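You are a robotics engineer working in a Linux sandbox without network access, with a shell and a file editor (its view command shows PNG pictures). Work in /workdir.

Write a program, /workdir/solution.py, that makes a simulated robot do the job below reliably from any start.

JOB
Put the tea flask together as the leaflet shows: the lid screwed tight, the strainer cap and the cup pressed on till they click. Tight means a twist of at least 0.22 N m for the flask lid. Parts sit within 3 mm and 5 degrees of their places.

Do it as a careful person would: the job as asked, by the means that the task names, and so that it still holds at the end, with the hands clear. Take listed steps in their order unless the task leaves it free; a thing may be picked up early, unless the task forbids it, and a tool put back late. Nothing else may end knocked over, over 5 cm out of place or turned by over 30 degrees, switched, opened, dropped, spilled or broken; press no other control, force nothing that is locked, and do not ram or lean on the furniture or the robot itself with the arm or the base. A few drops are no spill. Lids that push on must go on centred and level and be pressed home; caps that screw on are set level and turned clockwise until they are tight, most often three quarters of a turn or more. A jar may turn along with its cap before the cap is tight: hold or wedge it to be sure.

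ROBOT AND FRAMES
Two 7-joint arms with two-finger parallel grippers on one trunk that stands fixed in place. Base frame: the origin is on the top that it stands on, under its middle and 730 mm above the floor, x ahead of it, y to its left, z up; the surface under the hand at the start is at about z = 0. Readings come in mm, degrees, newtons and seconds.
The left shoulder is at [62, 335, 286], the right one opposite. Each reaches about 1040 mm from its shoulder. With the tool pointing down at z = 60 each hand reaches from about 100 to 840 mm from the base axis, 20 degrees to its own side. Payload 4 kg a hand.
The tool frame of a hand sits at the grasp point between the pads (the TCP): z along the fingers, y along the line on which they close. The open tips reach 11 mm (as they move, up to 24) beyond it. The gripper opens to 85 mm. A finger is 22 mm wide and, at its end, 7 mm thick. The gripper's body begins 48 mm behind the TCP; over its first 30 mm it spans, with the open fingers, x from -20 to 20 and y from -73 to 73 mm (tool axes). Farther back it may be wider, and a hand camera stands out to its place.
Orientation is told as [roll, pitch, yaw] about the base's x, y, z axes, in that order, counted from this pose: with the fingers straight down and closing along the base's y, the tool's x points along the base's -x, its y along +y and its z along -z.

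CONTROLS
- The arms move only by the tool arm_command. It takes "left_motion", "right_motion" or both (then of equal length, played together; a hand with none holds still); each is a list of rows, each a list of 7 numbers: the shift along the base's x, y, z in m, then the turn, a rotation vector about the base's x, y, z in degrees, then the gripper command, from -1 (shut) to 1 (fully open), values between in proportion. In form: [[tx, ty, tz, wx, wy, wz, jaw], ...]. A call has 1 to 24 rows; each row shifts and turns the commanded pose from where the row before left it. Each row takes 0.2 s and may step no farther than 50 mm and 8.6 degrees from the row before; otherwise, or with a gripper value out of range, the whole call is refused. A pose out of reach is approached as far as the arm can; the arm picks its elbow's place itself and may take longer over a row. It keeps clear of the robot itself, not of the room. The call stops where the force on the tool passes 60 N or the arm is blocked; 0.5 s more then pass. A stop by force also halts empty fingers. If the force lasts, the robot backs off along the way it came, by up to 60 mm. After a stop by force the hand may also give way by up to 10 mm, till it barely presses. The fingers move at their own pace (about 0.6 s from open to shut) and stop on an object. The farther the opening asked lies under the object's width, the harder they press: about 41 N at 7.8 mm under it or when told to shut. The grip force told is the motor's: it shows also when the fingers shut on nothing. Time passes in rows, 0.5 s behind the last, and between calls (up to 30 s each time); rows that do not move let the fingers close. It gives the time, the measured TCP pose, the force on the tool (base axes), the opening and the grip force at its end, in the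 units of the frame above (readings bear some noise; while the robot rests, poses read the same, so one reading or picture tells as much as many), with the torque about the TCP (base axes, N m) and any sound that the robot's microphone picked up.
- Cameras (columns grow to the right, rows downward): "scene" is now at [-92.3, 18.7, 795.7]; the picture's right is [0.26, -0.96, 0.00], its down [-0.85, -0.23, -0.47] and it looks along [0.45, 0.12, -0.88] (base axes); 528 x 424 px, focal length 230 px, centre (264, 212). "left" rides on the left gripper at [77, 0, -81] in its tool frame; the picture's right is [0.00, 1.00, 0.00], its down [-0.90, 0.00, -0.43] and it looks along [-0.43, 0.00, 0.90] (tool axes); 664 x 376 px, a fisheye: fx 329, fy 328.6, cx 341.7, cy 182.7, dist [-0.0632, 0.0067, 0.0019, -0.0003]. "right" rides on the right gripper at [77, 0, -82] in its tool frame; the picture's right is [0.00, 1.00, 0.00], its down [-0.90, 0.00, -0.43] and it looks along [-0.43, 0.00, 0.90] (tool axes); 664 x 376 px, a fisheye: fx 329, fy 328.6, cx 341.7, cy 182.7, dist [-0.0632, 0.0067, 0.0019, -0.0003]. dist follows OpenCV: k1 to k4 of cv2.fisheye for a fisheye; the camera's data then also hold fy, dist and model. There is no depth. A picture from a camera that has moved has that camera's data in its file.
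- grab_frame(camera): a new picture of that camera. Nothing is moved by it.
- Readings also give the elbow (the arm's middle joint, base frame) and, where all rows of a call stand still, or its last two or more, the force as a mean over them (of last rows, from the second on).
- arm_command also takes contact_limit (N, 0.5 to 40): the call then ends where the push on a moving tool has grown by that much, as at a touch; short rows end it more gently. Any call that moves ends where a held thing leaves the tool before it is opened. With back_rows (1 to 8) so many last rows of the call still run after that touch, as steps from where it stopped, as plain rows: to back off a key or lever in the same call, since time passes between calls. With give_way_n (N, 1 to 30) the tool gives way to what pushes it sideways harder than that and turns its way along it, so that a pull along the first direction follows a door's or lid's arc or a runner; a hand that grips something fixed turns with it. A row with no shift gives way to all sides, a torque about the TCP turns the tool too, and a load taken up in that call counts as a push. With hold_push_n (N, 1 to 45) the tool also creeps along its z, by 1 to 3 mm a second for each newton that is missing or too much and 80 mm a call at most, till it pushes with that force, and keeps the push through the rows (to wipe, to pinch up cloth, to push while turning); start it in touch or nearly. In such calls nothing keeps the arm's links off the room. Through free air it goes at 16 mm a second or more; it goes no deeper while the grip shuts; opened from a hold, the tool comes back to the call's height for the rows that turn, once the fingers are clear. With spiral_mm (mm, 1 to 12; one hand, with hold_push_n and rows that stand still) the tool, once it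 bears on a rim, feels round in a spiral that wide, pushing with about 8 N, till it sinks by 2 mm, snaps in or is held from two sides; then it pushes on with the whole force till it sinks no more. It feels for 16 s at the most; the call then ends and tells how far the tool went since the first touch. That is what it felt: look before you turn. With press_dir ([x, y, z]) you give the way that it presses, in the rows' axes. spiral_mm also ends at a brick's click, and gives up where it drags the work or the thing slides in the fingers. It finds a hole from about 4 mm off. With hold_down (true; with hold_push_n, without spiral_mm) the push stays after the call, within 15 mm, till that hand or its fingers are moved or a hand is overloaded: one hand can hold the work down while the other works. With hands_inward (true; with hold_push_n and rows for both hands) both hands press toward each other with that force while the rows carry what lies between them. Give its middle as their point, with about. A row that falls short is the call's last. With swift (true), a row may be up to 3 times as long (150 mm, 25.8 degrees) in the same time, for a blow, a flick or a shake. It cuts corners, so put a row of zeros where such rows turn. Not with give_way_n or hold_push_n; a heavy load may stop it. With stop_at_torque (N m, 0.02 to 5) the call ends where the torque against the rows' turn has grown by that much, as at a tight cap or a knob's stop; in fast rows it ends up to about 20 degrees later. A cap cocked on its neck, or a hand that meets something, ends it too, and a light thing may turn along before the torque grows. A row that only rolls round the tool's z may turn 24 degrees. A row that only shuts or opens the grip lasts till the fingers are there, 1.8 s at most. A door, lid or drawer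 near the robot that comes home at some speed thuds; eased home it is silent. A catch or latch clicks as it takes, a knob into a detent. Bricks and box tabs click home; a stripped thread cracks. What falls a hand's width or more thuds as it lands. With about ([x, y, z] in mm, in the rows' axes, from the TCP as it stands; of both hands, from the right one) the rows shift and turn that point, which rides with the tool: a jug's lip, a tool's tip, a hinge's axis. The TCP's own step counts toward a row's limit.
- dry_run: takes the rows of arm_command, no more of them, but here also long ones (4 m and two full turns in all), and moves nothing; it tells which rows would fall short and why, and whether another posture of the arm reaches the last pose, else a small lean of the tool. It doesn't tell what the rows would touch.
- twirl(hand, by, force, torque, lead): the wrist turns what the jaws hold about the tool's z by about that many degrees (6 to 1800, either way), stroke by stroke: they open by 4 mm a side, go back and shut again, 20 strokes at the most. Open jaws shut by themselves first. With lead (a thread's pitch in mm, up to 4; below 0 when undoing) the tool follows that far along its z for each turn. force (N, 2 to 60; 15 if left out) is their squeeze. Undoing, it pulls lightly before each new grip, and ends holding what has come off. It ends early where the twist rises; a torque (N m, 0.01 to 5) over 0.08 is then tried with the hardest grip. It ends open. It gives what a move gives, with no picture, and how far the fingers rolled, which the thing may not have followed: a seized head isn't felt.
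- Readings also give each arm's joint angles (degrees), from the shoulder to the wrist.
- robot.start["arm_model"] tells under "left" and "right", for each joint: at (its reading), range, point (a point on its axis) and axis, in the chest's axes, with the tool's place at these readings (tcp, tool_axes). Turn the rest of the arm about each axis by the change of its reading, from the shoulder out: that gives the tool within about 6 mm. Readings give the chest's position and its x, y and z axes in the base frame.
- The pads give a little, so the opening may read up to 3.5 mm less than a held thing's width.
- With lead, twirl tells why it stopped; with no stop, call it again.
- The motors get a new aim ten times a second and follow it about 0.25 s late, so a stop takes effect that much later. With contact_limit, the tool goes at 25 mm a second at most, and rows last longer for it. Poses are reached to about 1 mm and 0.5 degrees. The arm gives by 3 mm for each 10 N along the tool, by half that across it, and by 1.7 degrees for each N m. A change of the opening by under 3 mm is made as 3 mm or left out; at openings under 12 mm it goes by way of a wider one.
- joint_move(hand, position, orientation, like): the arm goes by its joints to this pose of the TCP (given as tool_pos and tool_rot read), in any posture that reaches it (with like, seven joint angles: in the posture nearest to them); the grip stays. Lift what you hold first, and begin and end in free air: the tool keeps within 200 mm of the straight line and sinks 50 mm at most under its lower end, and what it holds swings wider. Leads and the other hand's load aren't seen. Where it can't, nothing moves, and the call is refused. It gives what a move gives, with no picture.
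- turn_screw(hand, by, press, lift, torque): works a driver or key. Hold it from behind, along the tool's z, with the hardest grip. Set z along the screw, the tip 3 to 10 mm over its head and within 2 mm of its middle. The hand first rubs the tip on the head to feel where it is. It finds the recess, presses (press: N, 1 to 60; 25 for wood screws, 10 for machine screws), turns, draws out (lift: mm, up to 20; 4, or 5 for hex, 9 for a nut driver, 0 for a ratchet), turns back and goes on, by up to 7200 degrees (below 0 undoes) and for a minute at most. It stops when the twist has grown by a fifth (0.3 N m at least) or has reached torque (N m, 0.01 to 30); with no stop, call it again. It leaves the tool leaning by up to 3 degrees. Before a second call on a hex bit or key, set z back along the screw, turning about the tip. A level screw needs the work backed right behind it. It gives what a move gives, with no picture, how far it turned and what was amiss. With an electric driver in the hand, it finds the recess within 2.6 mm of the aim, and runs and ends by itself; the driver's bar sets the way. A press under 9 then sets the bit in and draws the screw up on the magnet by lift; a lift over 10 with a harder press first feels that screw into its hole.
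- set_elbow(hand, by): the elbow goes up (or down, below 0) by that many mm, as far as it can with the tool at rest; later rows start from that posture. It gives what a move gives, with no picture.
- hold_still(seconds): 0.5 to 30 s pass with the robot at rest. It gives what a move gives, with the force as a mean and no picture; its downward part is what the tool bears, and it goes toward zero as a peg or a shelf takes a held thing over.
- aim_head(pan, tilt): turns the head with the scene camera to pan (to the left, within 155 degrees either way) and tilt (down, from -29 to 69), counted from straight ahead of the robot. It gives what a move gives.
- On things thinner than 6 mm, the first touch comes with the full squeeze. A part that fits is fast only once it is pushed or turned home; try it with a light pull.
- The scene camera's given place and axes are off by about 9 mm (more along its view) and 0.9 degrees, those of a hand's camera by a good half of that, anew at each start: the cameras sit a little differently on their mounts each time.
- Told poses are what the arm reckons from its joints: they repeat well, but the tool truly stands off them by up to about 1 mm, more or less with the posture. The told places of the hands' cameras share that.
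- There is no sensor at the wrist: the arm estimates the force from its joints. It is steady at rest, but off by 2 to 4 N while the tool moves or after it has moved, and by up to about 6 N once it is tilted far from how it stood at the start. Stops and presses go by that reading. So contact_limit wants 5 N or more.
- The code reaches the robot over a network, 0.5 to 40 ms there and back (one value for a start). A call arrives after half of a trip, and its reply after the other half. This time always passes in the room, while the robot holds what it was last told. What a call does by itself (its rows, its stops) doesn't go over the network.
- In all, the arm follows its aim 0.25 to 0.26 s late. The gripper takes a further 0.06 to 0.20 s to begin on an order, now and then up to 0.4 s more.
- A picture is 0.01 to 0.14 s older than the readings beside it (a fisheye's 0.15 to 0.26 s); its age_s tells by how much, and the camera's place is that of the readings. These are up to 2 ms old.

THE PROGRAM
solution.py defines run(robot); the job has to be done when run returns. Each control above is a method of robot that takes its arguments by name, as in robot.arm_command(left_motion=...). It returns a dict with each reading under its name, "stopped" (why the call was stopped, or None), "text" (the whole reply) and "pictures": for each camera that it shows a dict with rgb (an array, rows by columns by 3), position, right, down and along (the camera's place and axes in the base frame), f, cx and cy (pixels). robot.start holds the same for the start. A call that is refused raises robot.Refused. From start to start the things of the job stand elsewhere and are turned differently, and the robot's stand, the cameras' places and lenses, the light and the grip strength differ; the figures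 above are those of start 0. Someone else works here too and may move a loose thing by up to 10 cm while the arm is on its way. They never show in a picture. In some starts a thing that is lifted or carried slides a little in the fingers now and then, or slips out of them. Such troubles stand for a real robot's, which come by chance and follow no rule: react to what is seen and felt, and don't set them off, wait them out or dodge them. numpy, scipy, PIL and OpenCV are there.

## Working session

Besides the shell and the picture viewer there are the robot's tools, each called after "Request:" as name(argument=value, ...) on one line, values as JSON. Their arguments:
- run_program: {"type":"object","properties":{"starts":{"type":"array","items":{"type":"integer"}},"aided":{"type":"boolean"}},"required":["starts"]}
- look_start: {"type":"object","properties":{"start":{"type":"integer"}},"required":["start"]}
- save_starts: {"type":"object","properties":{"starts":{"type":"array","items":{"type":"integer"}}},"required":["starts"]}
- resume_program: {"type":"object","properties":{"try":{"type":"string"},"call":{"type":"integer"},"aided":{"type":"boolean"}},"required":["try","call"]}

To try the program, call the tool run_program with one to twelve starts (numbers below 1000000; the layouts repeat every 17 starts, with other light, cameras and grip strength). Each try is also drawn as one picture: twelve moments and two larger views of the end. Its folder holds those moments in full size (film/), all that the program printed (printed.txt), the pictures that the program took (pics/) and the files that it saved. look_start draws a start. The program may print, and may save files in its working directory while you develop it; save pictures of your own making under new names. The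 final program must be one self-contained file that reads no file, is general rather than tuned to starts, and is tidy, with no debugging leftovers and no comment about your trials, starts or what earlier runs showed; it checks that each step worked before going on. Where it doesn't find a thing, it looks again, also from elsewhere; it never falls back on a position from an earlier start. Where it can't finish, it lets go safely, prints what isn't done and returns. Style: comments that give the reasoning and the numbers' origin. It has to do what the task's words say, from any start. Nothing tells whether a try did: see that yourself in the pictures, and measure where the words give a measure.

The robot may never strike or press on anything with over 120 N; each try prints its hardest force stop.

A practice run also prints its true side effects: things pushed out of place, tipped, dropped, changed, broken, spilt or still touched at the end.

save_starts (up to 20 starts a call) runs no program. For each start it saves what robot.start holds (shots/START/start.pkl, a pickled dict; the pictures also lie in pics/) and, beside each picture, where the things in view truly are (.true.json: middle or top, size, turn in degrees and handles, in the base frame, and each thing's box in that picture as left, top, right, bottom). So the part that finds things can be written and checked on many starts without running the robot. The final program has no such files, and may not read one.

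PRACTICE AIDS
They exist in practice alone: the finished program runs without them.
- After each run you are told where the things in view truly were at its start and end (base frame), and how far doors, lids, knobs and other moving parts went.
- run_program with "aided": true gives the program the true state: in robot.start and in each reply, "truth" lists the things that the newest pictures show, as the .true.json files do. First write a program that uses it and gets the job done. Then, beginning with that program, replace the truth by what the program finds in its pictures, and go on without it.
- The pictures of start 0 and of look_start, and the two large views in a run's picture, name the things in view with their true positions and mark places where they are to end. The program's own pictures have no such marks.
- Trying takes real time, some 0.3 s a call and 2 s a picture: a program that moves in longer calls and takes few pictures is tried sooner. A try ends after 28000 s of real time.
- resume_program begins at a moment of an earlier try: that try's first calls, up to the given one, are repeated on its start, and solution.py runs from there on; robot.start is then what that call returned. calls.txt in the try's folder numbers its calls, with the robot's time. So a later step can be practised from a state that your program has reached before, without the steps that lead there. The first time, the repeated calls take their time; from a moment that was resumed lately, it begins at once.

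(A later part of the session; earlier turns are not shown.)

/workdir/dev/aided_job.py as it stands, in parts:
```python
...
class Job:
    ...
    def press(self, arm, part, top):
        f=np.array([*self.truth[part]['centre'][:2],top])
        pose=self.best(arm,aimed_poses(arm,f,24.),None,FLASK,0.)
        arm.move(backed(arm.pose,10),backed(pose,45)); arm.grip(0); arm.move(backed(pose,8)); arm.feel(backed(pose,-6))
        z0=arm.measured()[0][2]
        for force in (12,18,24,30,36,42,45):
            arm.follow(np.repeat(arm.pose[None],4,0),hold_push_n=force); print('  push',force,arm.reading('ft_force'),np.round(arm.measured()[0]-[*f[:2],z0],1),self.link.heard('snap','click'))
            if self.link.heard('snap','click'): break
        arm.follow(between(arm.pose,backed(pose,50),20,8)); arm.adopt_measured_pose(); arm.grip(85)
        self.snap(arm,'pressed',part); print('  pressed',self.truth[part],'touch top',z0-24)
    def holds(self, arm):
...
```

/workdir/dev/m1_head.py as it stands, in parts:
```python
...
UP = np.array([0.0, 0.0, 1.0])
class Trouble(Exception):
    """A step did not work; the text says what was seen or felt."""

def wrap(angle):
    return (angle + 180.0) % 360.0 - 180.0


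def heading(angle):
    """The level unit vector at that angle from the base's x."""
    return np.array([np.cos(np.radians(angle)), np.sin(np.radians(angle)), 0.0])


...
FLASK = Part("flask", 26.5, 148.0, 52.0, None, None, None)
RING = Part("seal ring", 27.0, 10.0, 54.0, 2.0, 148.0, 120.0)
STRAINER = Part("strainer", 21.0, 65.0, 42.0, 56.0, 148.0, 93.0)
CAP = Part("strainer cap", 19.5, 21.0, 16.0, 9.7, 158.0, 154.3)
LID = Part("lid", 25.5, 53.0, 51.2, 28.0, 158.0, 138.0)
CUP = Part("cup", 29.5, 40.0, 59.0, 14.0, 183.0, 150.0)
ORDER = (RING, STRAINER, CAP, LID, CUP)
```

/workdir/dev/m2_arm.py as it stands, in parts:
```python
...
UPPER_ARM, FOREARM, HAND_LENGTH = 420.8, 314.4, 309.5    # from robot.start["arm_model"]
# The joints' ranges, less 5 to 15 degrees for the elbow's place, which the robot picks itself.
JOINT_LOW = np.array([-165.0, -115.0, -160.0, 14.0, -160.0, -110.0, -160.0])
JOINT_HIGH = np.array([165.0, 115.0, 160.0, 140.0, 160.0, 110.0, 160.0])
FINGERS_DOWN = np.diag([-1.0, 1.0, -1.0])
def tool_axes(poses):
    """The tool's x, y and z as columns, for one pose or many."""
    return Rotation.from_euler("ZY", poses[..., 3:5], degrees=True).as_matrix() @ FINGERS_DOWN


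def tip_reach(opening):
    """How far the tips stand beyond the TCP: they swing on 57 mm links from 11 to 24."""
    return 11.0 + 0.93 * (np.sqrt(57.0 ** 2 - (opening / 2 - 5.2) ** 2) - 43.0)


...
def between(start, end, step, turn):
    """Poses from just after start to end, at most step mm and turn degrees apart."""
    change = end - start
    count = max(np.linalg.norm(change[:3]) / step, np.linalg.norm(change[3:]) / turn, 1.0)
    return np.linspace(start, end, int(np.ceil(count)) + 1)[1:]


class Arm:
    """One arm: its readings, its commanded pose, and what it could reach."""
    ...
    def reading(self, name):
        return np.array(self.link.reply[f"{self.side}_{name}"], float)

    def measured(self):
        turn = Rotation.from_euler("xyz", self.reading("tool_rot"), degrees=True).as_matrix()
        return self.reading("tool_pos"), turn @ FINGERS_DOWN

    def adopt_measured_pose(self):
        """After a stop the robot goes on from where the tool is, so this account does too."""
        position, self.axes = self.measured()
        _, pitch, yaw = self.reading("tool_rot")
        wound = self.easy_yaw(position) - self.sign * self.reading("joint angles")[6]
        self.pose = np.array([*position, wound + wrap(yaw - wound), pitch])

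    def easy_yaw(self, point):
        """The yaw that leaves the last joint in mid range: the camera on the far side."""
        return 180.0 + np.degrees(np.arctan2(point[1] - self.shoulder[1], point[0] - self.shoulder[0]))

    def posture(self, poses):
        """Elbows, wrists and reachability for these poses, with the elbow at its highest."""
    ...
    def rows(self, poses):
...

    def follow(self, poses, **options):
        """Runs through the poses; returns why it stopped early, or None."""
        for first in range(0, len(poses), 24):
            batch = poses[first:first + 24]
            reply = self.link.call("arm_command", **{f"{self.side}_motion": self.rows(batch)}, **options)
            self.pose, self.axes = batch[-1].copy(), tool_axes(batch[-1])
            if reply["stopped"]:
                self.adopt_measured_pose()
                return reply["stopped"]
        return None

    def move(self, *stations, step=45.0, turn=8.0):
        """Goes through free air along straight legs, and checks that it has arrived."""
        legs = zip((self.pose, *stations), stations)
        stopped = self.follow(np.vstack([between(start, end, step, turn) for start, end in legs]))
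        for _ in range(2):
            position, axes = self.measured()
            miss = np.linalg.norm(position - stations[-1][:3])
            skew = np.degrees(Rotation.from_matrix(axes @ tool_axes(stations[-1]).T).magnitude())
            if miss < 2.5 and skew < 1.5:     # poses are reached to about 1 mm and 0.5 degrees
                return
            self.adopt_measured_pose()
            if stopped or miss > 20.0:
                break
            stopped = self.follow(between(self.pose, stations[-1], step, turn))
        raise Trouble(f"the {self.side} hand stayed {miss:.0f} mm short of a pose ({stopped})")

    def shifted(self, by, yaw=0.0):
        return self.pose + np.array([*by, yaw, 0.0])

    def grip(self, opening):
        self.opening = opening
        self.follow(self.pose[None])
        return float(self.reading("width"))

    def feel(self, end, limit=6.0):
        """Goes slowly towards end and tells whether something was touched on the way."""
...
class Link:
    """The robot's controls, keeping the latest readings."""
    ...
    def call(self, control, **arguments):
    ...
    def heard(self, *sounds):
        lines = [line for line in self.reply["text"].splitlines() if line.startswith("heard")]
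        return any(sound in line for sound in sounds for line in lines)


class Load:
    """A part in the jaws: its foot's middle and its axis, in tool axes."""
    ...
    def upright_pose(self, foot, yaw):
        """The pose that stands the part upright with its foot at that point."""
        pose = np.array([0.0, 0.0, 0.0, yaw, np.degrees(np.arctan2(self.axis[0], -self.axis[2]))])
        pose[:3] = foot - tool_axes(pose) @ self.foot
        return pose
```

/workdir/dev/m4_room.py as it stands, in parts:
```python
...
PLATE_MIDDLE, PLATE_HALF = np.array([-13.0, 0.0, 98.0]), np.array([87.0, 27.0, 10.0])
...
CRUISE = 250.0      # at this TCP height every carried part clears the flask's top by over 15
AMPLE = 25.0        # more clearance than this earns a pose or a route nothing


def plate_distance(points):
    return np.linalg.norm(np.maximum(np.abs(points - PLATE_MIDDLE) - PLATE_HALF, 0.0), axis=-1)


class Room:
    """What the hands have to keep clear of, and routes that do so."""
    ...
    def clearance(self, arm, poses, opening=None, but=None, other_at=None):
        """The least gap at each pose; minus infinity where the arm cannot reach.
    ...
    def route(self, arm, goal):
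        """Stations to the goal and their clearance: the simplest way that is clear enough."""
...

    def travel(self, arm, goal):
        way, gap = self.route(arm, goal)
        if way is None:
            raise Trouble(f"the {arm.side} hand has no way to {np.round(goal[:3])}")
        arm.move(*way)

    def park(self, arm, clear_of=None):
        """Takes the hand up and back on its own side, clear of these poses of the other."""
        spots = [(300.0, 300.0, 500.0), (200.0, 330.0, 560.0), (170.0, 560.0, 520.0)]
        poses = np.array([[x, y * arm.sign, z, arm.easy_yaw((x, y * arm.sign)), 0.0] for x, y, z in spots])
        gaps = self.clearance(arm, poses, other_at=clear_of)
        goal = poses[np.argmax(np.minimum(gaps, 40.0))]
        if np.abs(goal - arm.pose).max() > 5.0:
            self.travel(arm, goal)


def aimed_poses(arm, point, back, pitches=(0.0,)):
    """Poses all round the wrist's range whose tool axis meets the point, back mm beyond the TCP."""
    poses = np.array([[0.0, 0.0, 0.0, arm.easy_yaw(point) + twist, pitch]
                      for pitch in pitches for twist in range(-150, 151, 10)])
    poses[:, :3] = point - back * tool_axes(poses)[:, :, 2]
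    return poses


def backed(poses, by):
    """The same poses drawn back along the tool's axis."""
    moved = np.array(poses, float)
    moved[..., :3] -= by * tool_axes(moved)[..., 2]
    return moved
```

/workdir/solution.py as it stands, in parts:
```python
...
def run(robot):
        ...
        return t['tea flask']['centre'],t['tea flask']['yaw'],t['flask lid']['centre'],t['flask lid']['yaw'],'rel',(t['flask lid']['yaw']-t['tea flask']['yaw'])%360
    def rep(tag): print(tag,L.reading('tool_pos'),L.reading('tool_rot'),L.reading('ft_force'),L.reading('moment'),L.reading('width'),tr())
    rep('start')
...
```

```bash
cd /workdir && python3 - <<'EOF'
s=open('dev/m2_arm.py').read()
s=s.replace('''# The joints' ranges, less 5 to 15 degrees for the elbow's place, which the robot picks itself.
JOINT_LOW = np.array([-165.0, -115.0, -160.0, 14.0, -160.0, -110.0, -160.0])
JOINT_HIGH = np.array([165.0, 115.0, 160.0, 140.0, 160.0, 110.0, 160.0])''','''# The joints' ranges, less up to 15 degrees for the elbow's place, which the robot picks itself.
JOINT_LOW = np.array([-165.0, -115.0, -160.0, 14.0, -160.0, -110.0, -160.0])
JOINT_HIGH = np.array([165.0, 115.0, 160.0, 143.0, 160.0, 110.0, 160.0])''')
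s=s.replace('''    def shifted(self, by, yaw=0.0):''','''    def raise_elbow(self):
        """The elbow drifts outward over many moves, while routes are planned with it on top."""
        elbow = self.posture(self.pose[None])[0][0]
        if np.linalg.norm(elbow - self.reading("elbow")) > 100.0:
            self.link.call("set_elbow", hand=self.side, by=200)

    def shifted(self, by, yaw=0.0):''')
open('dev/m2_arm.py','w').write(s)
s=open('dev/m4_room.py').read()
a=s.index('    def travel(self'); b=s.index('def backed')
s=s[:a]+'''    def travel(self, arm, goal):
        way, gap = self.route(arm, goal)
        if way is None:
            raise Trouble(f"the {arm.side} hand has no way to {np.round(goal[:3])}")
        arm.raise_elbow()
        arm.move(*way)

    def make_way(self, arm, points):
        """Takes the other hand out of the way of this one's work above these points."""
        idle = self.other(arm)
        work = np.vstack([aimed_poses(arm, np.array([*point[:2], height]), 0.0)[::4]
                          for point in points for height in (60.0, 200.0, 340.0)])
        spots = [[x, y * idle.sign, z, idle.easy_yaw((x, y * idle.sign)), 0.0] for x, y, z in RESTS]
        poses = np.array([idle.pose, *spots])
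        choice = np.argmax(np.minimum(self.clearance(idle, poses, other_at=work), 40.0))
        if choice > 0:
            self.travel(idle, poses[choice])


def aimed_poses(arm, point, back, pitches=(0.0,)):
    """Poses round the wrist's range whose tool axis meets the point, back mm beyond the TCP."""
    poses = np.array([[0.0, 0.0, 0.0, arm.easy_yaw(point) + twist, pitch]
                      for pitch in pitches for twist in TWISTS])
    poses[:, :3] = point - back * tool_axes(poses)[:, :, 2]
    return poses


'''+s[b:]
s=s.replace('''AMPLE = 25.0        # more clearance than this earns a pose or a route nothing
''','''AMPLE = 25.0        # more clearance than this earns a pose or a route nothing
TWISTS = np.arange(-130.0, 131.0, 10.0)     # farther from mid range the elbow swings out
# Rests for the left hand (mirrored for the right), ever farther out of the way. The last is
# needed only for work on that side, where there is then table and no wall.
RESTS = [(340.0, 240.0, 420.0), (280.0, 330.0, 420.0), (180.0, 330.0, 410.0), (150.0, 560.0, 420.0)]
''')
open('dev/m4_room.py','w').write(s)
EOF
cat > dev/m5_job.py <<'EOF'


# ------------------------------------------------------------------------------------------
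# The job
# ------------------------------------------------------------------------------------------
LEANS = (0.0, -9.0, 9.0, -17.0, 17.0, -25.0, 25.0)   # close to a shoulder the tool has to lean


class Job:
    def __init__(self, robot):
        self.link = Link(robot)
        self.arms = [Arm(self.link, side) for side in ("left", "right")]
        self.room = Room(self.arms)
        self.eyes = Eyes(self.link, self.room)
        self.fitted = []

    # -- finding things -------------------------------------------------------------------

    def best_pose(self, arm, poses, yaw, **options):
        """The clearest of the poses; among clear ones the most upright and nearest to yaw."""
        gaps = self.room.clearance(arm, poses, **options)
        scores = np.minimum(gaps, AMPLE) - 0.5 * np.abs(poses[:, 4]) - 0.08 * np.abs(poses[:, 3] - yaw)
        if not np.isfinite(scores.max()):
            raise Trouble(f"the {arm.side} hand does not reach {np.round(poses[0, :2])}")
        return poses[np.argmax(scores)]

    def look_round(self, arm, point, heights):
        """Pictures of the point from three sides, which also show how the camera sits."""
        poses = np.vstack([aimed_poses(arm, np.array([*point[:2], height - 120.0]), 120.0, LEANS)
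                           for height in heights])
        middle = arm.easy_yaw(point)
        views = []
        for twist in np.array([110.0, 0.0, -110.0]) * (1 if arm.pose[3] > middle else -1):
            self.room.travel(arm, self.best_pose(arm, poses, middle + twist))
            views.append(self.eyes.look(arm))
        return views

    def nearer_arm(self, point):
        return self.arms[0] if point[1] > 0 else self.arms[1]

    def survey(self):
        """Each hand looks round from where it starts, then one from above the parts."""
        for arm in self.arms:
            self.eyes.look(arm)
        for arm in self.arms:
            out = arm.pose[:2] - arm.shoulder[:2]
            point = arm.shoulder[:2] + out * min(1.0, 480.0 / np.linalg.norm(out))
            self.room.make_way(arm, [point])
            self.look_round(arm, point, [400.0])
        self.eyes.place_all()
        middle = np.mean(list(self.room.places.values()), axis=0)
        arm = self.nearer_arm(middle)
        self.room.make_way(arm, [middle])
        self.look_round(arm, middle, [340.0, 400.0])
        self.eyes.place_all()
        arm = self.nearer_arm(self.room.places[FLASK])
        self.inspect(arm, FLASK)

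    def inspect(self, arm, part):
        """Measures where a part stands from close by."""
        self.room.make_way(arm, [self.room.places[part]])
        height = max(170.0, part.height + 100.0)
        views = self.look_round(arm, self.room.places[part], [height, height + 40.0, height + 80.0])
        self.room.places[part] = self.eyes.measure(part, views, self.room.places[part])

    # -- taking a part up -----------------------------------------------------------------

    def placings(self, arm, load):
        """The poses that would set this load on the flask, and their clearance."""
        foot = self.room.places[FLASK]
        poses = np.array([load.upright_pose(foot + load.part.seat * UP, arm.easy_yaw(foot) + twist)
                          for twist in TWISTS])
        above = poses.copy()
        above[:, 2] = CRUISE
        return poses, np.minimum(self.room.clearance(arm, poses, but=FLASK),
                                 self.room.clearance(arm, above, but=FLASK))

    def grasp(self, arm, part):
        """The best pose to take the part with this hand, and its score."""
        foot = self.room.places[part]
        poses = aimed_poses(arm, foot + (part.tips + 4.0) * UP, tip_reach(part.width) - 4.0, LEANS)
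        poses[:, 2] += 11.0 * np.abs(np.sin(np.radians(poses[:, 4])))   # a leaning tip's low corner
        gaps = np.min([self.room.clearance(arm, backed(poses, by), open_for(part), but=part)
                       for by in (0.0, 30.0, 60.0)], axis=0)
        lifted = poses.copy()
        lifted[:, 2] = CRUISE
        scores = (np.where(arm.posture(lifted)[2], np.minimum(gaps, 18.0), -np.inf)
                  - 0.4 * np.abs(poses[:, 4]) - 0.015 * np.abs(poses[:, 3] - arm.easy_yaw(foot))
                  - 0.006 * (np.linalg.norm(foot - arm.shoulder)
                             + np.linalg.norm(self.room.places[FLASK] - arm.shoulder)))
        for lean in LEANS:      # the lean stays as it is all the way to the flask
            chosen = poses[:, 4] == lean
            pose = poses[chosen][0]
            load = Load(part, (foot - pose[:3]) @ tool_axes(pose), UP @ tool_axes(pose))
            scores[chosen] += min(self.placings(arm, load)[1].max(), 18.0)
        return poses[np.argmax(scores)], scores.max()

    def fetch(self, part):
        """Takes the part up; returns the arm that holds it."""
        arm = max(self.arms, key=lambda arm: self.grasp(arm, part)[1])
        self.room.make_way(arm, [self.room.places[part], self.room.places[FLASK]])
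        arm.grip(85.0)
        self.inspect(arm, part)
        for _ in range(4):      # it may have been moved meanwhile, so the last look is from close by
            pose, score = self.grasp(arm, part)
            if not np.isfinite(score):
                raise Trouble(f"the {arm.side} hand does not reach the {part.name}")
            self.room.travel(arm, backed(pose, max(55.0, part.height - part.tips + 25.0)))
            before = self.room.places[part]
            foot = self.room.places[part] = self.eyes.measure(part, [self.eyes.look(arm)], before)
            if np.linalg.norm(foot - before) < 4.0:
                break
        else:
            raise Trouble(f"the {part.name} does not stay in one place")
        pose[:2] += (foot - before)[:2]
        arm.grip(open_for(part))
        arm.move(backed(pose, 25.0))
        touched = arm.feel(pose, 8.0)
        width = 0.0 if touched else arm.grip(0.0)
        if abs(width - part.width) > 2.5:
            arm.grip(open_for(part))
            arm.move(backed(arm.pose, 80.0))
            raise Trouble(f"the hand missed the {part.name} (touched {touched}, width {width})")
        position, axes = arm.measured()
        arm.load = Load(part, (foot - position) @ axes * [1, 0, 1], UP @ axes)   # the jaws centre it
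        del self.room.places[part]
        self.eyes.look(arm)
        # The mast's plate overhangs the table: draw away from it before going up.
        lifted = arm.shifted([0.0, 0.0, 8.0])
        away = (foot - np.clip(foot, PLATE_MIDDLE - PLATE_HALF, PLATE_MIDDLE + PLATE_HALF))[:2]
        distance = np.linalg.norm(away) + 1e-6
        drawn = lifted + [*(away / distance * max(0.0, part.radius + 14.0 - distance)), 0, 0, 0]
        arm.move(lifted, drawn, drawn + [0, 0, 60.0, 0, 0], step=20.0)
        self.check_load(arm)
        return arm

    def check_load(self, arm):
        """Looks at what the hand holds, as it may have slid or slipped out; returns the picture."""
        view, part = self.eyes.look(arm), arm.load.part
        if arm.reading("width") < part.width - 4.0:
            arm.load = None
            raise Trouble(f"the {part.name} slipped out of the fingers")
        arm.load = self.eyes.held(view, arm.load)
        return view

    # -- putting it on the flask ----------------------------------------------------------

    def sight_flask(self, arm):
        """Measures the flask past the load, from two sides; returns the yaw to set it down with."""
        for _ in range(4):
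            before = self.room.places[FLASK]
            poses, gaps = self.placings(arm, arm.load)
            middle = arm.easy_yaw(before)
            pose = poses[np.argmax(np.minimum(gaps, AMPLE) - 0.02 * np.abs(poses[:, 3] - middle))]
            views = []
            for turn, out in ((-90.0 if pose[3] > middle else 90.0, 0.0), (0.0, 0.0), (0.0, 45.0)):
                spot = np.array([*(before + out * heading(pose[3] + turn))[:2], CRUISE + 10.0,
                                 pose[3] + turn, pose[4]])
                if self.room.clearance(arm, spot[None])[0] > 5.0:
                    self.room.travel(arm, spot)
                    views.append(self.check_load(arm))
            self.room.places[FLASK] = self.eyes.measure(FLASK, views, before)
            if np.linalg.norm(self.room.places[FLASK] - before) < 6.0:
                return pose[3]
        raise Trouble("the flask does not stay in one place")

    def set_on(self, arm):
        """Lowers the load on to the flask by feel, and lets go once it is down."""
        part = arm.load.part
        yaw = self.sight_flask(arm)
        for attempt in range(10):
            # A part that lands on a rim is lifted and tried again on a spiral round the aim.
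            aim = self.room.places[FLASK] + 1.0 * np.sqrt(attempt) * heading(137.5 * attempt)
            hover = arm.load.upright_pose(aim + (part.entry + 8.0) * UP, yaw)
            above = hover.copy()
            above[2] = max(hover[2], arm.pose[2])
            arm.move(above, hover, step=25.0)
            self.check_load(arm)
            arm.move(arm.load.upright_pose(aim + (part.entry + 6.0) * UP, yaw))
            arm.feel(arm.load.upright_pose(aim + (part.seat - 10.0) * UP, yaw))
            self.check_load(arm)
            position, axes = arm.measured()
            height = (position + axes @ arm.load.foot)[2]
            print('  down', attempt, round(height, 1))
            if height < part.seat + 2.5 or part is CUP:
                break
        else:
            raise Trouble(f"the {part.name} does not go on")
        arm.grip(min(85.0, part.width + 14.0))
        arm.load = None
        self.fitted.append(part)
        self.room.flask_top = max(self.room.flask_top, height + part.height)
        arm.move(backed(arm.pose, 55.0))
        self.eyes.look(arm)
        return height

    def press(self, arm, part, height):
        """Presses the part home with the shut fingertips, harder step by step till it clicks."""
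        foot = self.eyes.measure(part, [self.eyes.look(arm)], self.room.places[FLASK] + height * UP)
        poses = aimed_poses(arm, foot + part.height * UP, tip_reach(0.0), LEANS[:3])
        pose = self.best_pose(arm, poses, arm.pose[3], opening=0.0, but=FLASK)
        arm.move(backed(pose, 45.0))
        arm.grip(0.0)
        arm.move(backed(pose, 8.0))
        arm.feel(backed(pose, -6.0))
        first = arm.measured()[0]
        for force in (12, 18, 24, 30, 36, 41, 45):
            arm.follow(np.repeat(arm.pose[None], 4, axis=0), hold_push_n=force)
            print('  push', force, arm.reading('ft_force'), np.round(arm.measured()[0] - first, 1), self.link.heard('snap', 'click'))
            if self.link.heard("snap", "click"):
                break
        arm.follow(between(arm.pose, backed(pose, 50.0), 20.0, 8.0))
        arm.adopt_measured_pose()
        arm.grip(85.0)
        self.eyes.look(arm)
        print('  touch top', first[2] - tip_reach(0.0))

    def tighten(self, arm):
        foot = self.room.places[FLASK]
        sweep = lambda arm: np.array([[*foot[:2], 160.0, arm.easy_yaw(foot) + twist, 0.0] for twist in range(90, -91, -10)])
        arm = max([arm, self.room.other(arm)], key=lambda a: min(AMPLE, self.room.clearance(a, sweep(a), 66.0, but=FLASK).min()))
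        self.room.make_way(arm, [foot])
        middle = arm.easy_yaw(foot)
        arm.grip(70.0)
        self.room.travel(arm, np.array([*foot[:2], CRUISE, middle + 90.0, 0.0]))
        foot = self.eyes.measure(LID, [self.eyes.look(arm)], foot + LID.seat * UP)
        top = LID.seat + LID.height
        pose = np.array([*foot[:2], top - 27.0, middle + 90.0, 0.0])
        arm.move(backed(pose, 50.0))
        for stroke in range(9):
            arm.move(pose, step=20.0, turn=20.0)
            width = arm.grip(0.0)
            push = 12 if stroke < 2 else 42
            arm.follow(np.repeat(arm.pose[None], 6, axis=0), hold_push_n=push)
            stopped = arm.follow(between(arm.pose, arm.shifted([0, 0, 0], -150.0), 5.0, 8.0), hold_push_n=push, stop_at_torque=0.35)
            twists = []
            for _ in range(6 if push > 12 else 0):
                arm.follow(between(arm.pose, arm.shifted([0, 0, 0], -4.0), 5.0, 2.0), hold_push_n=push)
                twists.append(arm.reading("moment")[2])
            print('  stroke', stroke, width, stopped and stopped[:70], np.round(arm.measured()[0], 1), round(middle + 90 - arm.pose[3]), arm.reading('ft_force'), np.round(twists, 2), self.eyes.rel(arm))
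            here = arm.measured()[0]
            arm.follow(np.array([[*here[:2], here[2] + 2.0, *arm.pose[3:]]]))
            arm.grip(66.0)
            arm.adopt_measured_pose()
            pose[:2] = here[:2]
            pose[2] = max(pose[2] - 1.7, 183.0 - 27.0)
            if twists and np.mean(twists) > 0.28:
                break
        arm.move(backed(arm.pose, 70.0), step=20.0)
        self.room.flask_top = 183.0
        self.room.places[FLASK] = self.eyes.measure(FLASK, [self.eyes.look(arm)], self.room.places[FLASK])

    def fit(self, part):
        arm = self.fetch(part)
        height = self.set_on(arm)
        if part in (CAP, CUP):
            self.press(arm, part, height)
        if part is LID:
            self.tighten(arm)
        self.last = arm


def open_for(part):
    return min(85.0, part.width + 20.0)
EOF
cat > dev/aided_eyes.py <<'EOF'


import json, sys
NAMES={'tea flask':FLASK,'seal ring':RING,'tea strainer':STRAINER,'strainer cap':CAP,'flask lid':LID,'flask cup':CUP}
class Logger:
    """dev only: saves every picture with the truth"""
    def setup_log(self):
        self.log=[]; self.truth={}; self.junk={}; self.job=None
    def note(self, r, arm):
        fr=sys._getframe(2); tags=[]; part=None
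        while fr is not None:
            if isinstance(fr.f_locals.get('self'),Job):
                tags.append(fr.f_code.co_name); self.job=fr.f_locals['self']
                if part is None and isinstance(fr.f_locals.get('part'),Part): part=fr.f_locals['part'].name
            fr=fr.f_back
        held=[a.load.part for a in self.job.arms if a.load]
        for t in r.get('truth',[]):
            if t['name'] in NAMES:
                p=NAMES[t['name']]; old=self.truth.get(p)
                if old and p not in self.job.fitted and p not in held and np.abs(np.array(old['centre'])-t['centre']).max()>8:
                    print('  MOVED',p.name,old['centre'],'->',t['centre'],'tilt',t['tilt'],'t',self.link.reply['clock'],tags[:2])
                self.truth[p]=t
            else: self.junk[(t['name'],round(t['centre'][0]/40),round(t['centre'][1]/40))]=t
        p,R=arm.measured(); pic=r['pictures'][arm.side]
        n=len(self.log); cv2.imwrite(f'v{n:03d}.png',pic['rgb'][:,:,::-1])
        self.log.append(dict(n=n,tag=tags,part=part,side=arm.side,tcp=p.tolist(),axes=R.tolist(),width=float(arm.reading('width')),load=arm.load and [arm.load.part.name,arm.load.foot.tolist(),arm.load.axis.tolist()],done=[d.name for d in self.job.fitted],
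            cam={k:(v.tolist() if isinstance(v,np.ndarray) else v) for k,v in pic.items() if k!='rgb'},truth=r.get('truth',[]),clock=self.link.reply['clock'],elbows=[a.reading('elbow').tolist() for a in self.job.arms],q=arm.reading('joint angles').tolist(),
            other=[self.job.room.other(arm).pose.tolist()],pose=arm.pose.tolist()))
        json.dump(self.log,open('views.json','w'))
        return tags
class Eyes(Logger):
    def __init__(self, link, room):
        self.link, self.room = link, room; self.setup_log()
    def look(self, arm):
        r=self.link.call('grab_frame',camera=arm.side); self.tags=self.note(r,arm); pts=[]
        for t in self.junk.values():
            c=np.array(t['centre']); sx,sy,sz=t['size']; u=heading(t['yaw']); v=heading(t['yaw']+90)
            if 'leaflet' in t['name']:
                for a in np.arange(-sx/2,sx/2+1,10):
                    for s in np.linspace(0,1,30): pts.append([*(c+a*u+(s-.5)*sy*v)[:2],s*sz])
            else:
                for a in range(0,360,15):
                    for z in np.arange(t['foot_top_z'][1],0,-10): pts.append([*(c+min(sx,sy)/2*heading(a))[:2],z])
        if pts: self.room.clutter=cKDTree(np.array(pts))
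        return arm
    def rel(self, arm):
        r=self.link.call('grab_frame',camera=arm.side); t={x['name']:x for x in r['truth']}
        if 'tea flask' not in t or 'flask lid' not in t: return None
        return t['tea flask']['centre'],t['tea flask']['tilt'],t['tea flask']['yaw'],t['flask lid']['foot_top_z'],'rel',(t['flask lid']['yaw']-t['tea flask']['yaw'])%360
    def place_all(self):
        for p,t in self.truth.items(): self.room.places[p]=np.array([*t['centre'][:2],0.])
    def measure(self, part, views, guess):
        return np.array([*self.truth[part]['centre'][:2],guess[2]])
    def held(self, arm, load):
        t=self.truth[load.part]; p,R=arm.measured(); c=R.T@(np.array(t['centre'])-p); e=load.foot+load.axis*load.part.height/2
        if np.linalg.norm(c-e)>2.0 or t['tilt']>1:
            print('  SLID',self.tags[:2],load.part.name,np.round(c-e,1),'tilt',t['tilt'],t['centre'],'w',arm.reading('width'),'t',self.link.reply['clock'])
            return Load(load.part,load.foot+(c-e)*[1,0,1],load.axis)
        return load
def run(robot):
    job=Job(robot); job.survey(); eyes=job.eyes
    for part in ORDER:
        print(part.name, 't', job.link.reply['clock'])
        for attempt in range(3):
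            try:
                job.fit(part); break
            except Trouble as e:
                print('  TROUBLE',e,job.link.reply['clock'],[l for l in job.link.reply['text'].splitlines() if 'heard' in l or 'reach' in l])
                if 'slipped' not in str(e) and 'missed' not in str(e): return
                for a in job.arms:
                    if a.opening<10: a.grip(85); job.look_round(a,a.pose,[300])
                print('  now',eyes.truth[part])
                if eyes.truth[part]['tilt']>10 or eyes.truth[part]['centre'][2]>60: return
                job.room.places[part]=np.array([*eyes.truth[part]['centre'][:2],0.])
        else: return
    job.look_round(job.last,job.room.places[FLASK],[290.,330.])
    print('DONE',[(t['name'][-4:],t['centre'],t['foot_top_z'],t['tilt']) for t in eyes.truth.values()])
    print('left elbow max y',max(v['elbows'][0][1] for v in eyes.log))
EOF
cat dev/m1_head.py dev/m2_arm.py dev/m4_room.py dev/m5_job.py dev/aided_eyes.py > solution.py; python3 -c "import solution"
```

```text
(no output)
```

Request:
run_program(starts=[0,4], aided=true)

```text
start 0: the program ran to its end; ended at 113 s after 77 calls; force stops 0; side effects: none; picture: runs/019_start0/film.png
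truly, at the start (base frame, mm): tea flask middle [215.0, -107.0, 74.0], turned -49.0 degrees; seal ring middle [206.0, 72.0, 5.0], turned -58.0 degrees; tea strainer middle [92.0, 0.0, 33.0], turned -74.0 degrees; strainer cap middle [262.0, 204.0, 11.0], turned -75.0 degrees; flask lid middle [319.0, 84.0, 27.0], turned -98.0 degrees; flask cup middle [186.0, 169.0, 20.0], turned 178.0 degrees; guest cup middle [430.0, -233.0, 36.0], turned -86.0 degrees; guest cup middle [428.0, -330.0, 36.0], turned 51.0 degrees; tall guest glass middle [342.0, -233.0, 50.0], turned 99.0 degrees; dimpled guest glass middle [345.0, -330.0, 28.0], turned 50.0 degrees; flask leaflet middle [512.0, 113.0, 133.0], turned -94.0 degrees; dimpled guest glass middle [260.0, -238.0, 28.0], turned 37.0 degrees; guest cup middle [261.0, -325.0, 36.0], turned -50.0 degrees; guest cup middle [174.0, -233.0, 36.0], turned 111.0 degrees; dimpled guest glass middle [175.0, -329.0, 28.0], turned 99.0 degrees; guest set leaflet middle [557.0, -635.0, 160.0], turned -90.0 degrees
truly, at the end (base frame, mm): tea flask middle [215.0, -107.0, 74.0], turned -49.0 degrees; seal ring middle [215.0, -107.0, 125.0], turned -68.0 degrees; tea strainer middle [109.0, -18.0, 36.0], turned -69.0 degrees; strainer cap middle [262.0, 204.0, 11.0], turned -75.0 degrees; flask lid middle [319.0, 84.0, 27.0], turned -98.0 degrees; flask cup middle [186.0, 169.0, 20.0], turned 178.0 degrees; guest cup middle [174.0, -233.0, 36.0], turned 111.0 degrees; dimpled guest glass middle [260.0, -238.0, 28.0], turned 37.0 degrees; tall guest glass middle [342.0, -233.0, 50.0], turned 99.0 degrees; dimpled guest glass middle [175.0, -329.0, 28.0], turned 99.0 degrees; guest cup middle [261.0, -325.0, 36.0], turned -50.0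 degrees; flask leaflet middle [512.0, 113.0, 133.0], turned -94.0 degrees; guest cup middle [430.0, -233.0, 36.0], turned -86.0 degrees; dimpled guest glass middle [345.0, -330.0, 28.0], turned 50.0 degrees
seal ring t 48.3
  SLID ['check_load', 'sight_flask'] seal ring [-0.1  0.3 -3.9] tilt 0 [215.0, -106.0, 247.0] w 52.8 t 77.0
  down 0 120.7
strainer t 88.2
  TROUBLE the right hand stayed 14 mm short of a pose (stopped in row 6 (right hand): the held thing left the tool; the commanded pose is now the measured one) 113.1 []

start 4: the program ran to its end; ended at 264 s after 198 calls; force stops 0; side effects: none; picture: runs/019_start4/film.png
truly, at the start (base frame, mm): tea flask middle [304.0, -108.0, 74.0], turned -77.0 degrees; seal ring middle [466.0, -86.0, 5.0], turned 3.0 degrees; tea strainer middle [534.0, -187.0, 33.0], turned -32.0 degrees; strainer cap middle [480.0, 12.0, 11.0], turned 169.0 degrees; flask lid middle [197.0, -106.0, 27.0], turned 79.0 degrees; flask cup middle [563.0, -58.0, 20.0], turned 151.0 degrees; flask leaflet middle [434.0, 171.0, 133.0], turned 2.0 degrees; tall guest glass middle [733.0, 42.0, 50.0], turned -171.0 degrees; dimpled guest glass middle [738.0, -40.0, 28.0], turned 127.0 degrees; guest cup middle [733.0, -126.0, 36.0], turned -159.0 degrees; guest cup middle [733.0, 130.0, 36.0], turned 4.0 degrees; guest cup middle [825.0, -39.0, 36.0], turned 40.0 degrees; dimpled guest glass middle [830.0, 45.0, 28.0], turned 140.0 degrees; dimpled guest glass middle [829.0, -125.0, 28.0], turned -171.0 degrees; guest cup middle [829.0, 128.0, 36.0], turned 141.0 degrees
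truly, at the end (base frame, mm): tea flask middle [303.0, -102.0, 74.0], turned -71.0 degrees; seal ring middle [303.0, -103.0, 125.0], turned 141.0 degrees; tea strainer middle [302.0, -102.0, 126.0], turned 0.0 degrees; strainer cap middle [302.0, -102.0, 164.0], turned 177.0 degrees; flask lid middle [303.0, -102.0, 161.0], turned 40.0 degrees; flask cup middle [563.0, -58.0, 20.0], turned 151.0 degrees; flask leaflet middle [434.0, 171.0, 133.0], turned 2.0 degrees; cracked propeller middle [-65.0, -170.0, 16.0], turned 20.0 degrees; guest cup middle [733.0, -126.0, 36.0], turned -159.0 degrees
seal ring t 47.9
  down 0 120.0
strainer t 87.1
  down 0 93.1
strainer cap t 126.2
  down 0 154.2
  push 12 [-1.8 -1.2 11.9] [ 0.8  0.9 -0.1] False
  push 18 [-1.2 -1.  15.5] [ 1.   0.8 -1.1] True
  touch top 175.60105036089465
lid t 171.6
  down 0 138.4
  stroke 0 50.8 None [ 304.3 -106.3  162. ] 150 [ 0.2 -1.1 12.9] [] ([304.0, -106.0, 74.0], 0, -80.0, [136.0, 189.0], 'rel', 283.0)
  stroke 1 51.1 None [ 304.1 -106.1  160.1] 150 [ 0.6 -1.7 12.1] [] ([303.0, -105.0, 74.0], 0, -80.0, [135.0, 188.0], 'rel', 133.0)
  stroke 2 50.4 None [ 304.9 -104.3  154. ] 174 [-3.6 -4.  42.4] [0.17 0.25 0.28 0.12 0.31 0.28] ([304.0, -104.0, 74.0], 0, -82.0, [133.0, 186.0], 'rel', 322.0)
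  TROUBLE the right hand stayed 5 mm short of a pose (stopped in row 1 (right hand): the held thing left the tool; the commanded pose is now the measured one) 263.7 []
```

```bash
cd /workdir/runs/019_start0 && python3 -c "
import json
v=json.load(open('views.json'))
for x in v: print(x['n'],x['tag'][:2],x['part'],x['side'],x['tcp'],np.round(x['pose'][3:]) if 0 else [round(a) for a in x['pose'][3:]],x['width'],x['elbows'],x['clock'])
"; tail -12 calls.txt
```

```text
0 ['survey'] None left [363.6, 96.1, 391.2] [0, 0] 85.2 [[128.9, 305.9, 699.9], [231.9, -414.8, 661.2]] 0.0
1 ['survey'] None right [488.1, -239.5, 301.0] [360, 0] 85.2 [[128.9, 305.9, 699.9], [231.9, -414.8, 661.2]] 0.0
2 ['look_round', 'survey'] None left [363.6, 96.7, 401.0] [32, 0] 85.2 [[126.8, 303.1, 699.9], [40.0, -333.8, 706.1]] 8.1
3 ['look_round', 'survey'] None left [363.6, 96.0, 400.1] [142, 0] 85.2 [[119.9, 295.1, 701.0], [40.0, -333.8, 706.1]] 11.5
4 ['look_round', 'survey'] None left [364.0, 96.8, 400.3] [252, 0] 85.2 [[113.9, 287.0, 701.1], [40.0, -333.8, 706.1]] 14.9
5 ['look_round', 'survey'] None right [338.6, -239.5, 400.8] [88, 0] 85.2 [[113.9, 287.0, 701.1], [37.8, -332.9, 705.9]] 18.3
6 ['look_round', 'survey'] None right [338.9, -239.4, 400.5] [198, 0] 85.2 [[113.9, 287.0, 701.1], [40.0, -335.0, 706.0]] 21.7
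7 ['look_round', 'survey'] None right [339.1, -239.5, 401.2] [308, 0] 85.2 [[113.9, 287.0, 701.1], [40.3, -335.9, 705.9]] 25.1
8 ['look_round', 'survey'] None left [213.0, 71.5, 340.2] [231, 0] 85.2 [[59.2, 340.2, 707.0], [41.1, -336.2, 706.0]] 26.7
9 ['look_round', 'survey'] None left [213.0, 70.6, 340.0] [121, 0] 85.2 [[59.2, 340.2, 707.0], [41.1, -336.2, 706.0]] 30.1
10 ['look_round', 'survey'] None left [213.6, 70.9, 339.7] [11, 0] 85.2 [[59.0, 339.0, 707.0], [41.1, -336.2, 706.0]] 33.6
11 ['look_round', 'inspect'] flask right [214.9, -106.3, 249.7] [345, 0] 85.2 [[44.0, 344.0, 705.9], [60.0, -337.0, 707.2]] 40.5
12 ['look_round', 'inspect'] flask right [213.9, -106.6, 249.1] [235, 0] 85.2 [[44.0, 344.0, 705.9], [59.1, -337.0, 706.9]] 44.8
13 ['look_round', 'inspect'] flask right [214.3, -106.0, 248.9] [125, 0] 85.2 [[44.0, 344.0, 705.9], [59.1, -337.0, 706.9]] 48.3
14 ['look_round', 'inspect'] seal ring right [204.6, 73.3, 171.6] [140, 0] 85.2 [[44.0, 344.0, 705.9], [209.0, -190.0, 653.9]] 51.1
15 ['look_round', 'inspect'] seal ring right [205.1, 72.9, 171.7] [250, 0] 85.2 [[44.0, 344.0, 705.9], [301.9, -200.0, 604.9]] 54.5
16 ['look_round', 'inspect'] seal ring right [205.4, 73.0, 171.7] [360, 0] 85.2 [[44.0, 344.0, 705.9], [264.0, -199.2, 629.9]] 60.1
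17 ['fetch', 'fit'] seal ring right [205.7, 72.9, 77.5] [250, 0] 85.2 [[44.0, 344.0, 705.9], [138.9, -108.1, 635.0]] 66.8
18 ['fetch', 'fit'] seal ring right [205.3, 73.1, 23.3] [250, 0] 53.6 [[44.0, 344.0, 705.9], [153.2, -72.7, 605.9]] 71.8
19 ['check_load', 'fetch'] seal ring right [205.6, 72.6, 91.3] [250, 0] 53.6 [[44.0, 344.0, 705.9], [137.1, -118.1, 640.8]] 73.4
20 ['check_load', 'sight_flask'] seal ring right [214.1, -105.7, 261.4] [325, 0] 52.8 [[44.0, 344.0, 705.9], [58.0, -342.1, 705.7]] 77.0
21 ['check_load', 'sight_flask'] seal ring right [214.3, -106.2, 260.9] [235, 0] 52.8 [[44.0, 344.0, 705.9], [57.0, -341.9, 706.0]] 80.0
22 ['check_load', 'sight_flask'] seal ring right [188.8, -143.2, 261.2] [235, 0] 52.8 [[44.0, 344.0, 705.9], [30.0, -381.0, 701.9]] 81.0
23 ['check_load', 'set_on'] seal ring right [214.7, -105.7, 176.1] [235, 0] 52.8 [[44.0, 344.0, 705.9], [92.1, -294.9, 704.1]] 82.8
24 ['check_load', 'set_on'] seal ring right [215.3, -106.2, 140.1] [235, 0] 52.8 [[44.0, 344.0, 705.9], [113.1, -268.1, 698.9]] 86.0
25 ['set_on', 'fit'] seal ring right [214.7, -105.7, 195.6] [235, 0] 68.0 [[44.0, 344.0, 705.9], [82.0, -308.9, 706.0]] 88.2
26 ['look_round', 'inspect'] strainer right [91.4, 0.5, 169.8] [154, 0] 85.2 [[44.0, 344.0, 705.9], [79.9, -228.8, 694.0]] 92.1
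27 ['look_round', 'inspect'] strainer right [91.8, 0.2, 210.8] [264, 0] 85.2 [[44.0, 344.0, 705.9], [97.8, -260.1, 699.1]] 95.5
28 ['look_round', 'inspect'] strainer right [91.3, 0.4, 250.2] [374, 0] 85.2 [[44.0, 344.0, 705.9], [107.9, -279.9, 701.1]] 99.4
29 ['fetch', 'fit'] strainer right [91.9, -0.1, 132.8] [184, 0] 85.2 [[44.0, 344.0, 705.9], [102.0, -200.1, 684.1]] 106.3
30 ['fetch', 'fit'] strainer right [92.1, 0.0, 78.2] [184, 0] 41.2 [[44.0, 344.0, 705.9], [108.1, -149.9, 662.9]] 111.7
66 95.6 s grab_frame
67 99.4 s arm_command
68 99.4 s grab_frame
69 105.0 s arm_command
70 106.3 s arm_command
71 106.3 s grab_frame
72 107.5 s arm_command
73 108.3 s arm_command
74 110.0 s arm_command
75 111.7 s arm_command
76 111.7 s grab_frame
77 113.1 s arm_command
```

View /workdir/runs/019_start0/film.png

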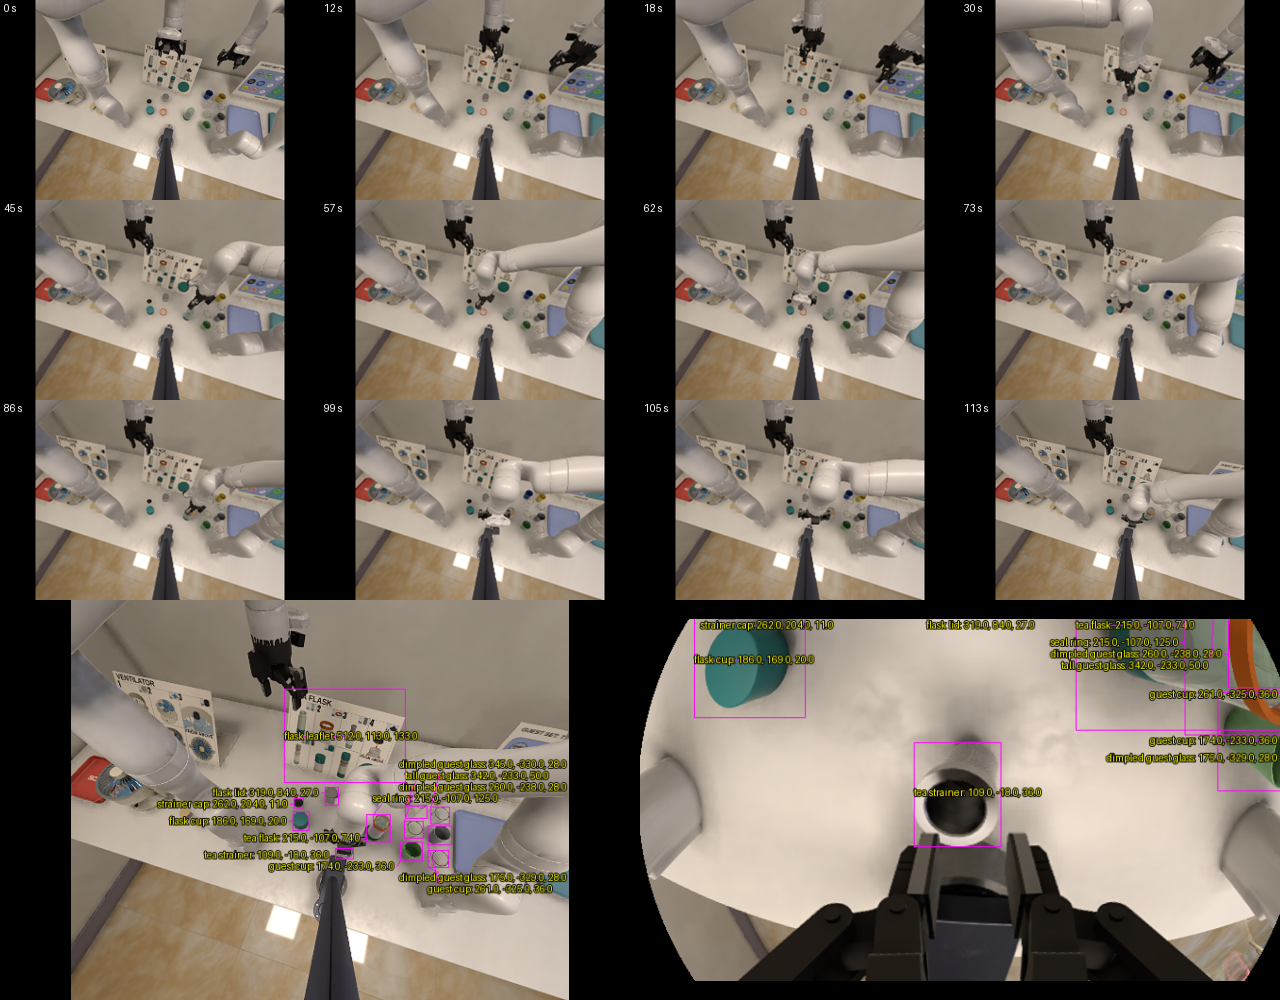

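```bash
cd /workdir && python3 - <<'EOF'
s=open('dev/m2_arm.py').read()
old=s[s.index('    def follow(self'):s.index('    def move(self')]
new='''    def follow(self, poses, **options):
        """Runs through the poses; returns why it stopped early, or None."""
        for first in range(0, len(poses), 24):
            batch = poses[first:first + 24]
            reply = self.link.call("arm_command", **{f"{self.side}_motion": self.rows(batch)}, **options)
            self.pose, self.axes = batch[-1].copy(), tool_axes(batch[-1])
            if reply["stopped"]:
                self.adopt_measured_pose()
                if self.load is not None and "left the tool" in reply["stopped"]:
                    raise Slipped(f"the {self.load.part.name} slipped out of the fingers")
                return reply["stopped"]
        return None

'''
s=s.replace(old,new)
s=s.replace('''            if stopped or miss > 20.0:
                break
''','''            if "left the tool" not in (stopped or "") and (stopped or miss > 20.0):
                break       # while a thing just let go of still touches, leaving it stops a call too
''')
open('dev/m2_arm.py','w').write(s)
s=open('dev/m1_head.py').read()
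s=s.replace('''def wrap(angle)''','''class Slipped(Trouble):
    """A part has left the fingers."""


def wrap(angle)''')
s=s.replace('42.0, 56.0, 148.0, 93.0','42.0, 46.0, 148.0, 93.0')
open('dev/m1_head.py','w').write(s)
s=open('dev/m5_job.py').read()
s=s.replace('''            arm.load = None
            raise Trouble(f"the {part.name} slipped out of the fingers")''','''            raise Slipped(f"the {part.name} slipped out of the fingers")''')
s=s.replace("if height < part.seat + 2.5 or part is CUP:","if height < part.seat + (12.0 if part is STRAINER else 2.5) or part is CUP:")
s=s.replace('''            print('  stroke', stroke, width, stopped and stopped[:70], np.round(arm.measured()[0], 1), round(middle + 90 - arm.pose[3]), arm.reading('ft_force'), np.round(twists, 2), self.eyes.rel(arm))
''','''            rel = self.eyes.rel(arm)
            print('  stroke', stroke, width, stopped and stopped[16:50], np.round(arm.measured()[0], 1), round(middle + 90 - arm.pose[3]), arm.reading('ft_force'), np.round(twists, 2), round(np.mean(twists or [0]), 2), rel)
''')
s=s.replace('''            if twists and np.mean(twists) > 0.28:
                break
''','''            if stroke > 2 and rel and abs(wrap(rel[-1] - last[-1])) < 10:
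                break
            last = rel
''')
open('dev/m5_job.py','w').write(s)
s=open('dev/aided_eyes.py').read()
old=s[s.index("                for a in job.arms:\n                    if a.opening<10"):s.index("                print('  now'")]
s=s.replace(old,'''                for a in job.arms:
                    if a.load:
                        print('  lost at',a.measured()[0],a.reading('width')); a.load=None
                        for _ in range(2):
                            eyes.look(a); print('  ..',eyes.truth[part]['centre'],eyes.truth[part]['tilt']); job.link.call('hold_still',seconds=1); print('  ..',[l for l in job.link.reply['text'].splitlines() if 'heard' in l])
                        a.move(a.shifted([0,0,max(1,250-a.pose[2])])); a.grip(85); job.look_round(a,a.pose,[260,300])
''')
open('dev/aided_eyes.py','w').write(s)
EOF
cat > dev/mk_aided.sh <<'EOF'
cd /workdir; cat dev/m1_head.py dev/m2_arm.py dev/m4_room.py dev/m5_job.py dev/aided_eyes.py > solution.py; python3 -c "import solution"
EOF
sh dev/mk_aided.sh
```

```text
(no output)
```

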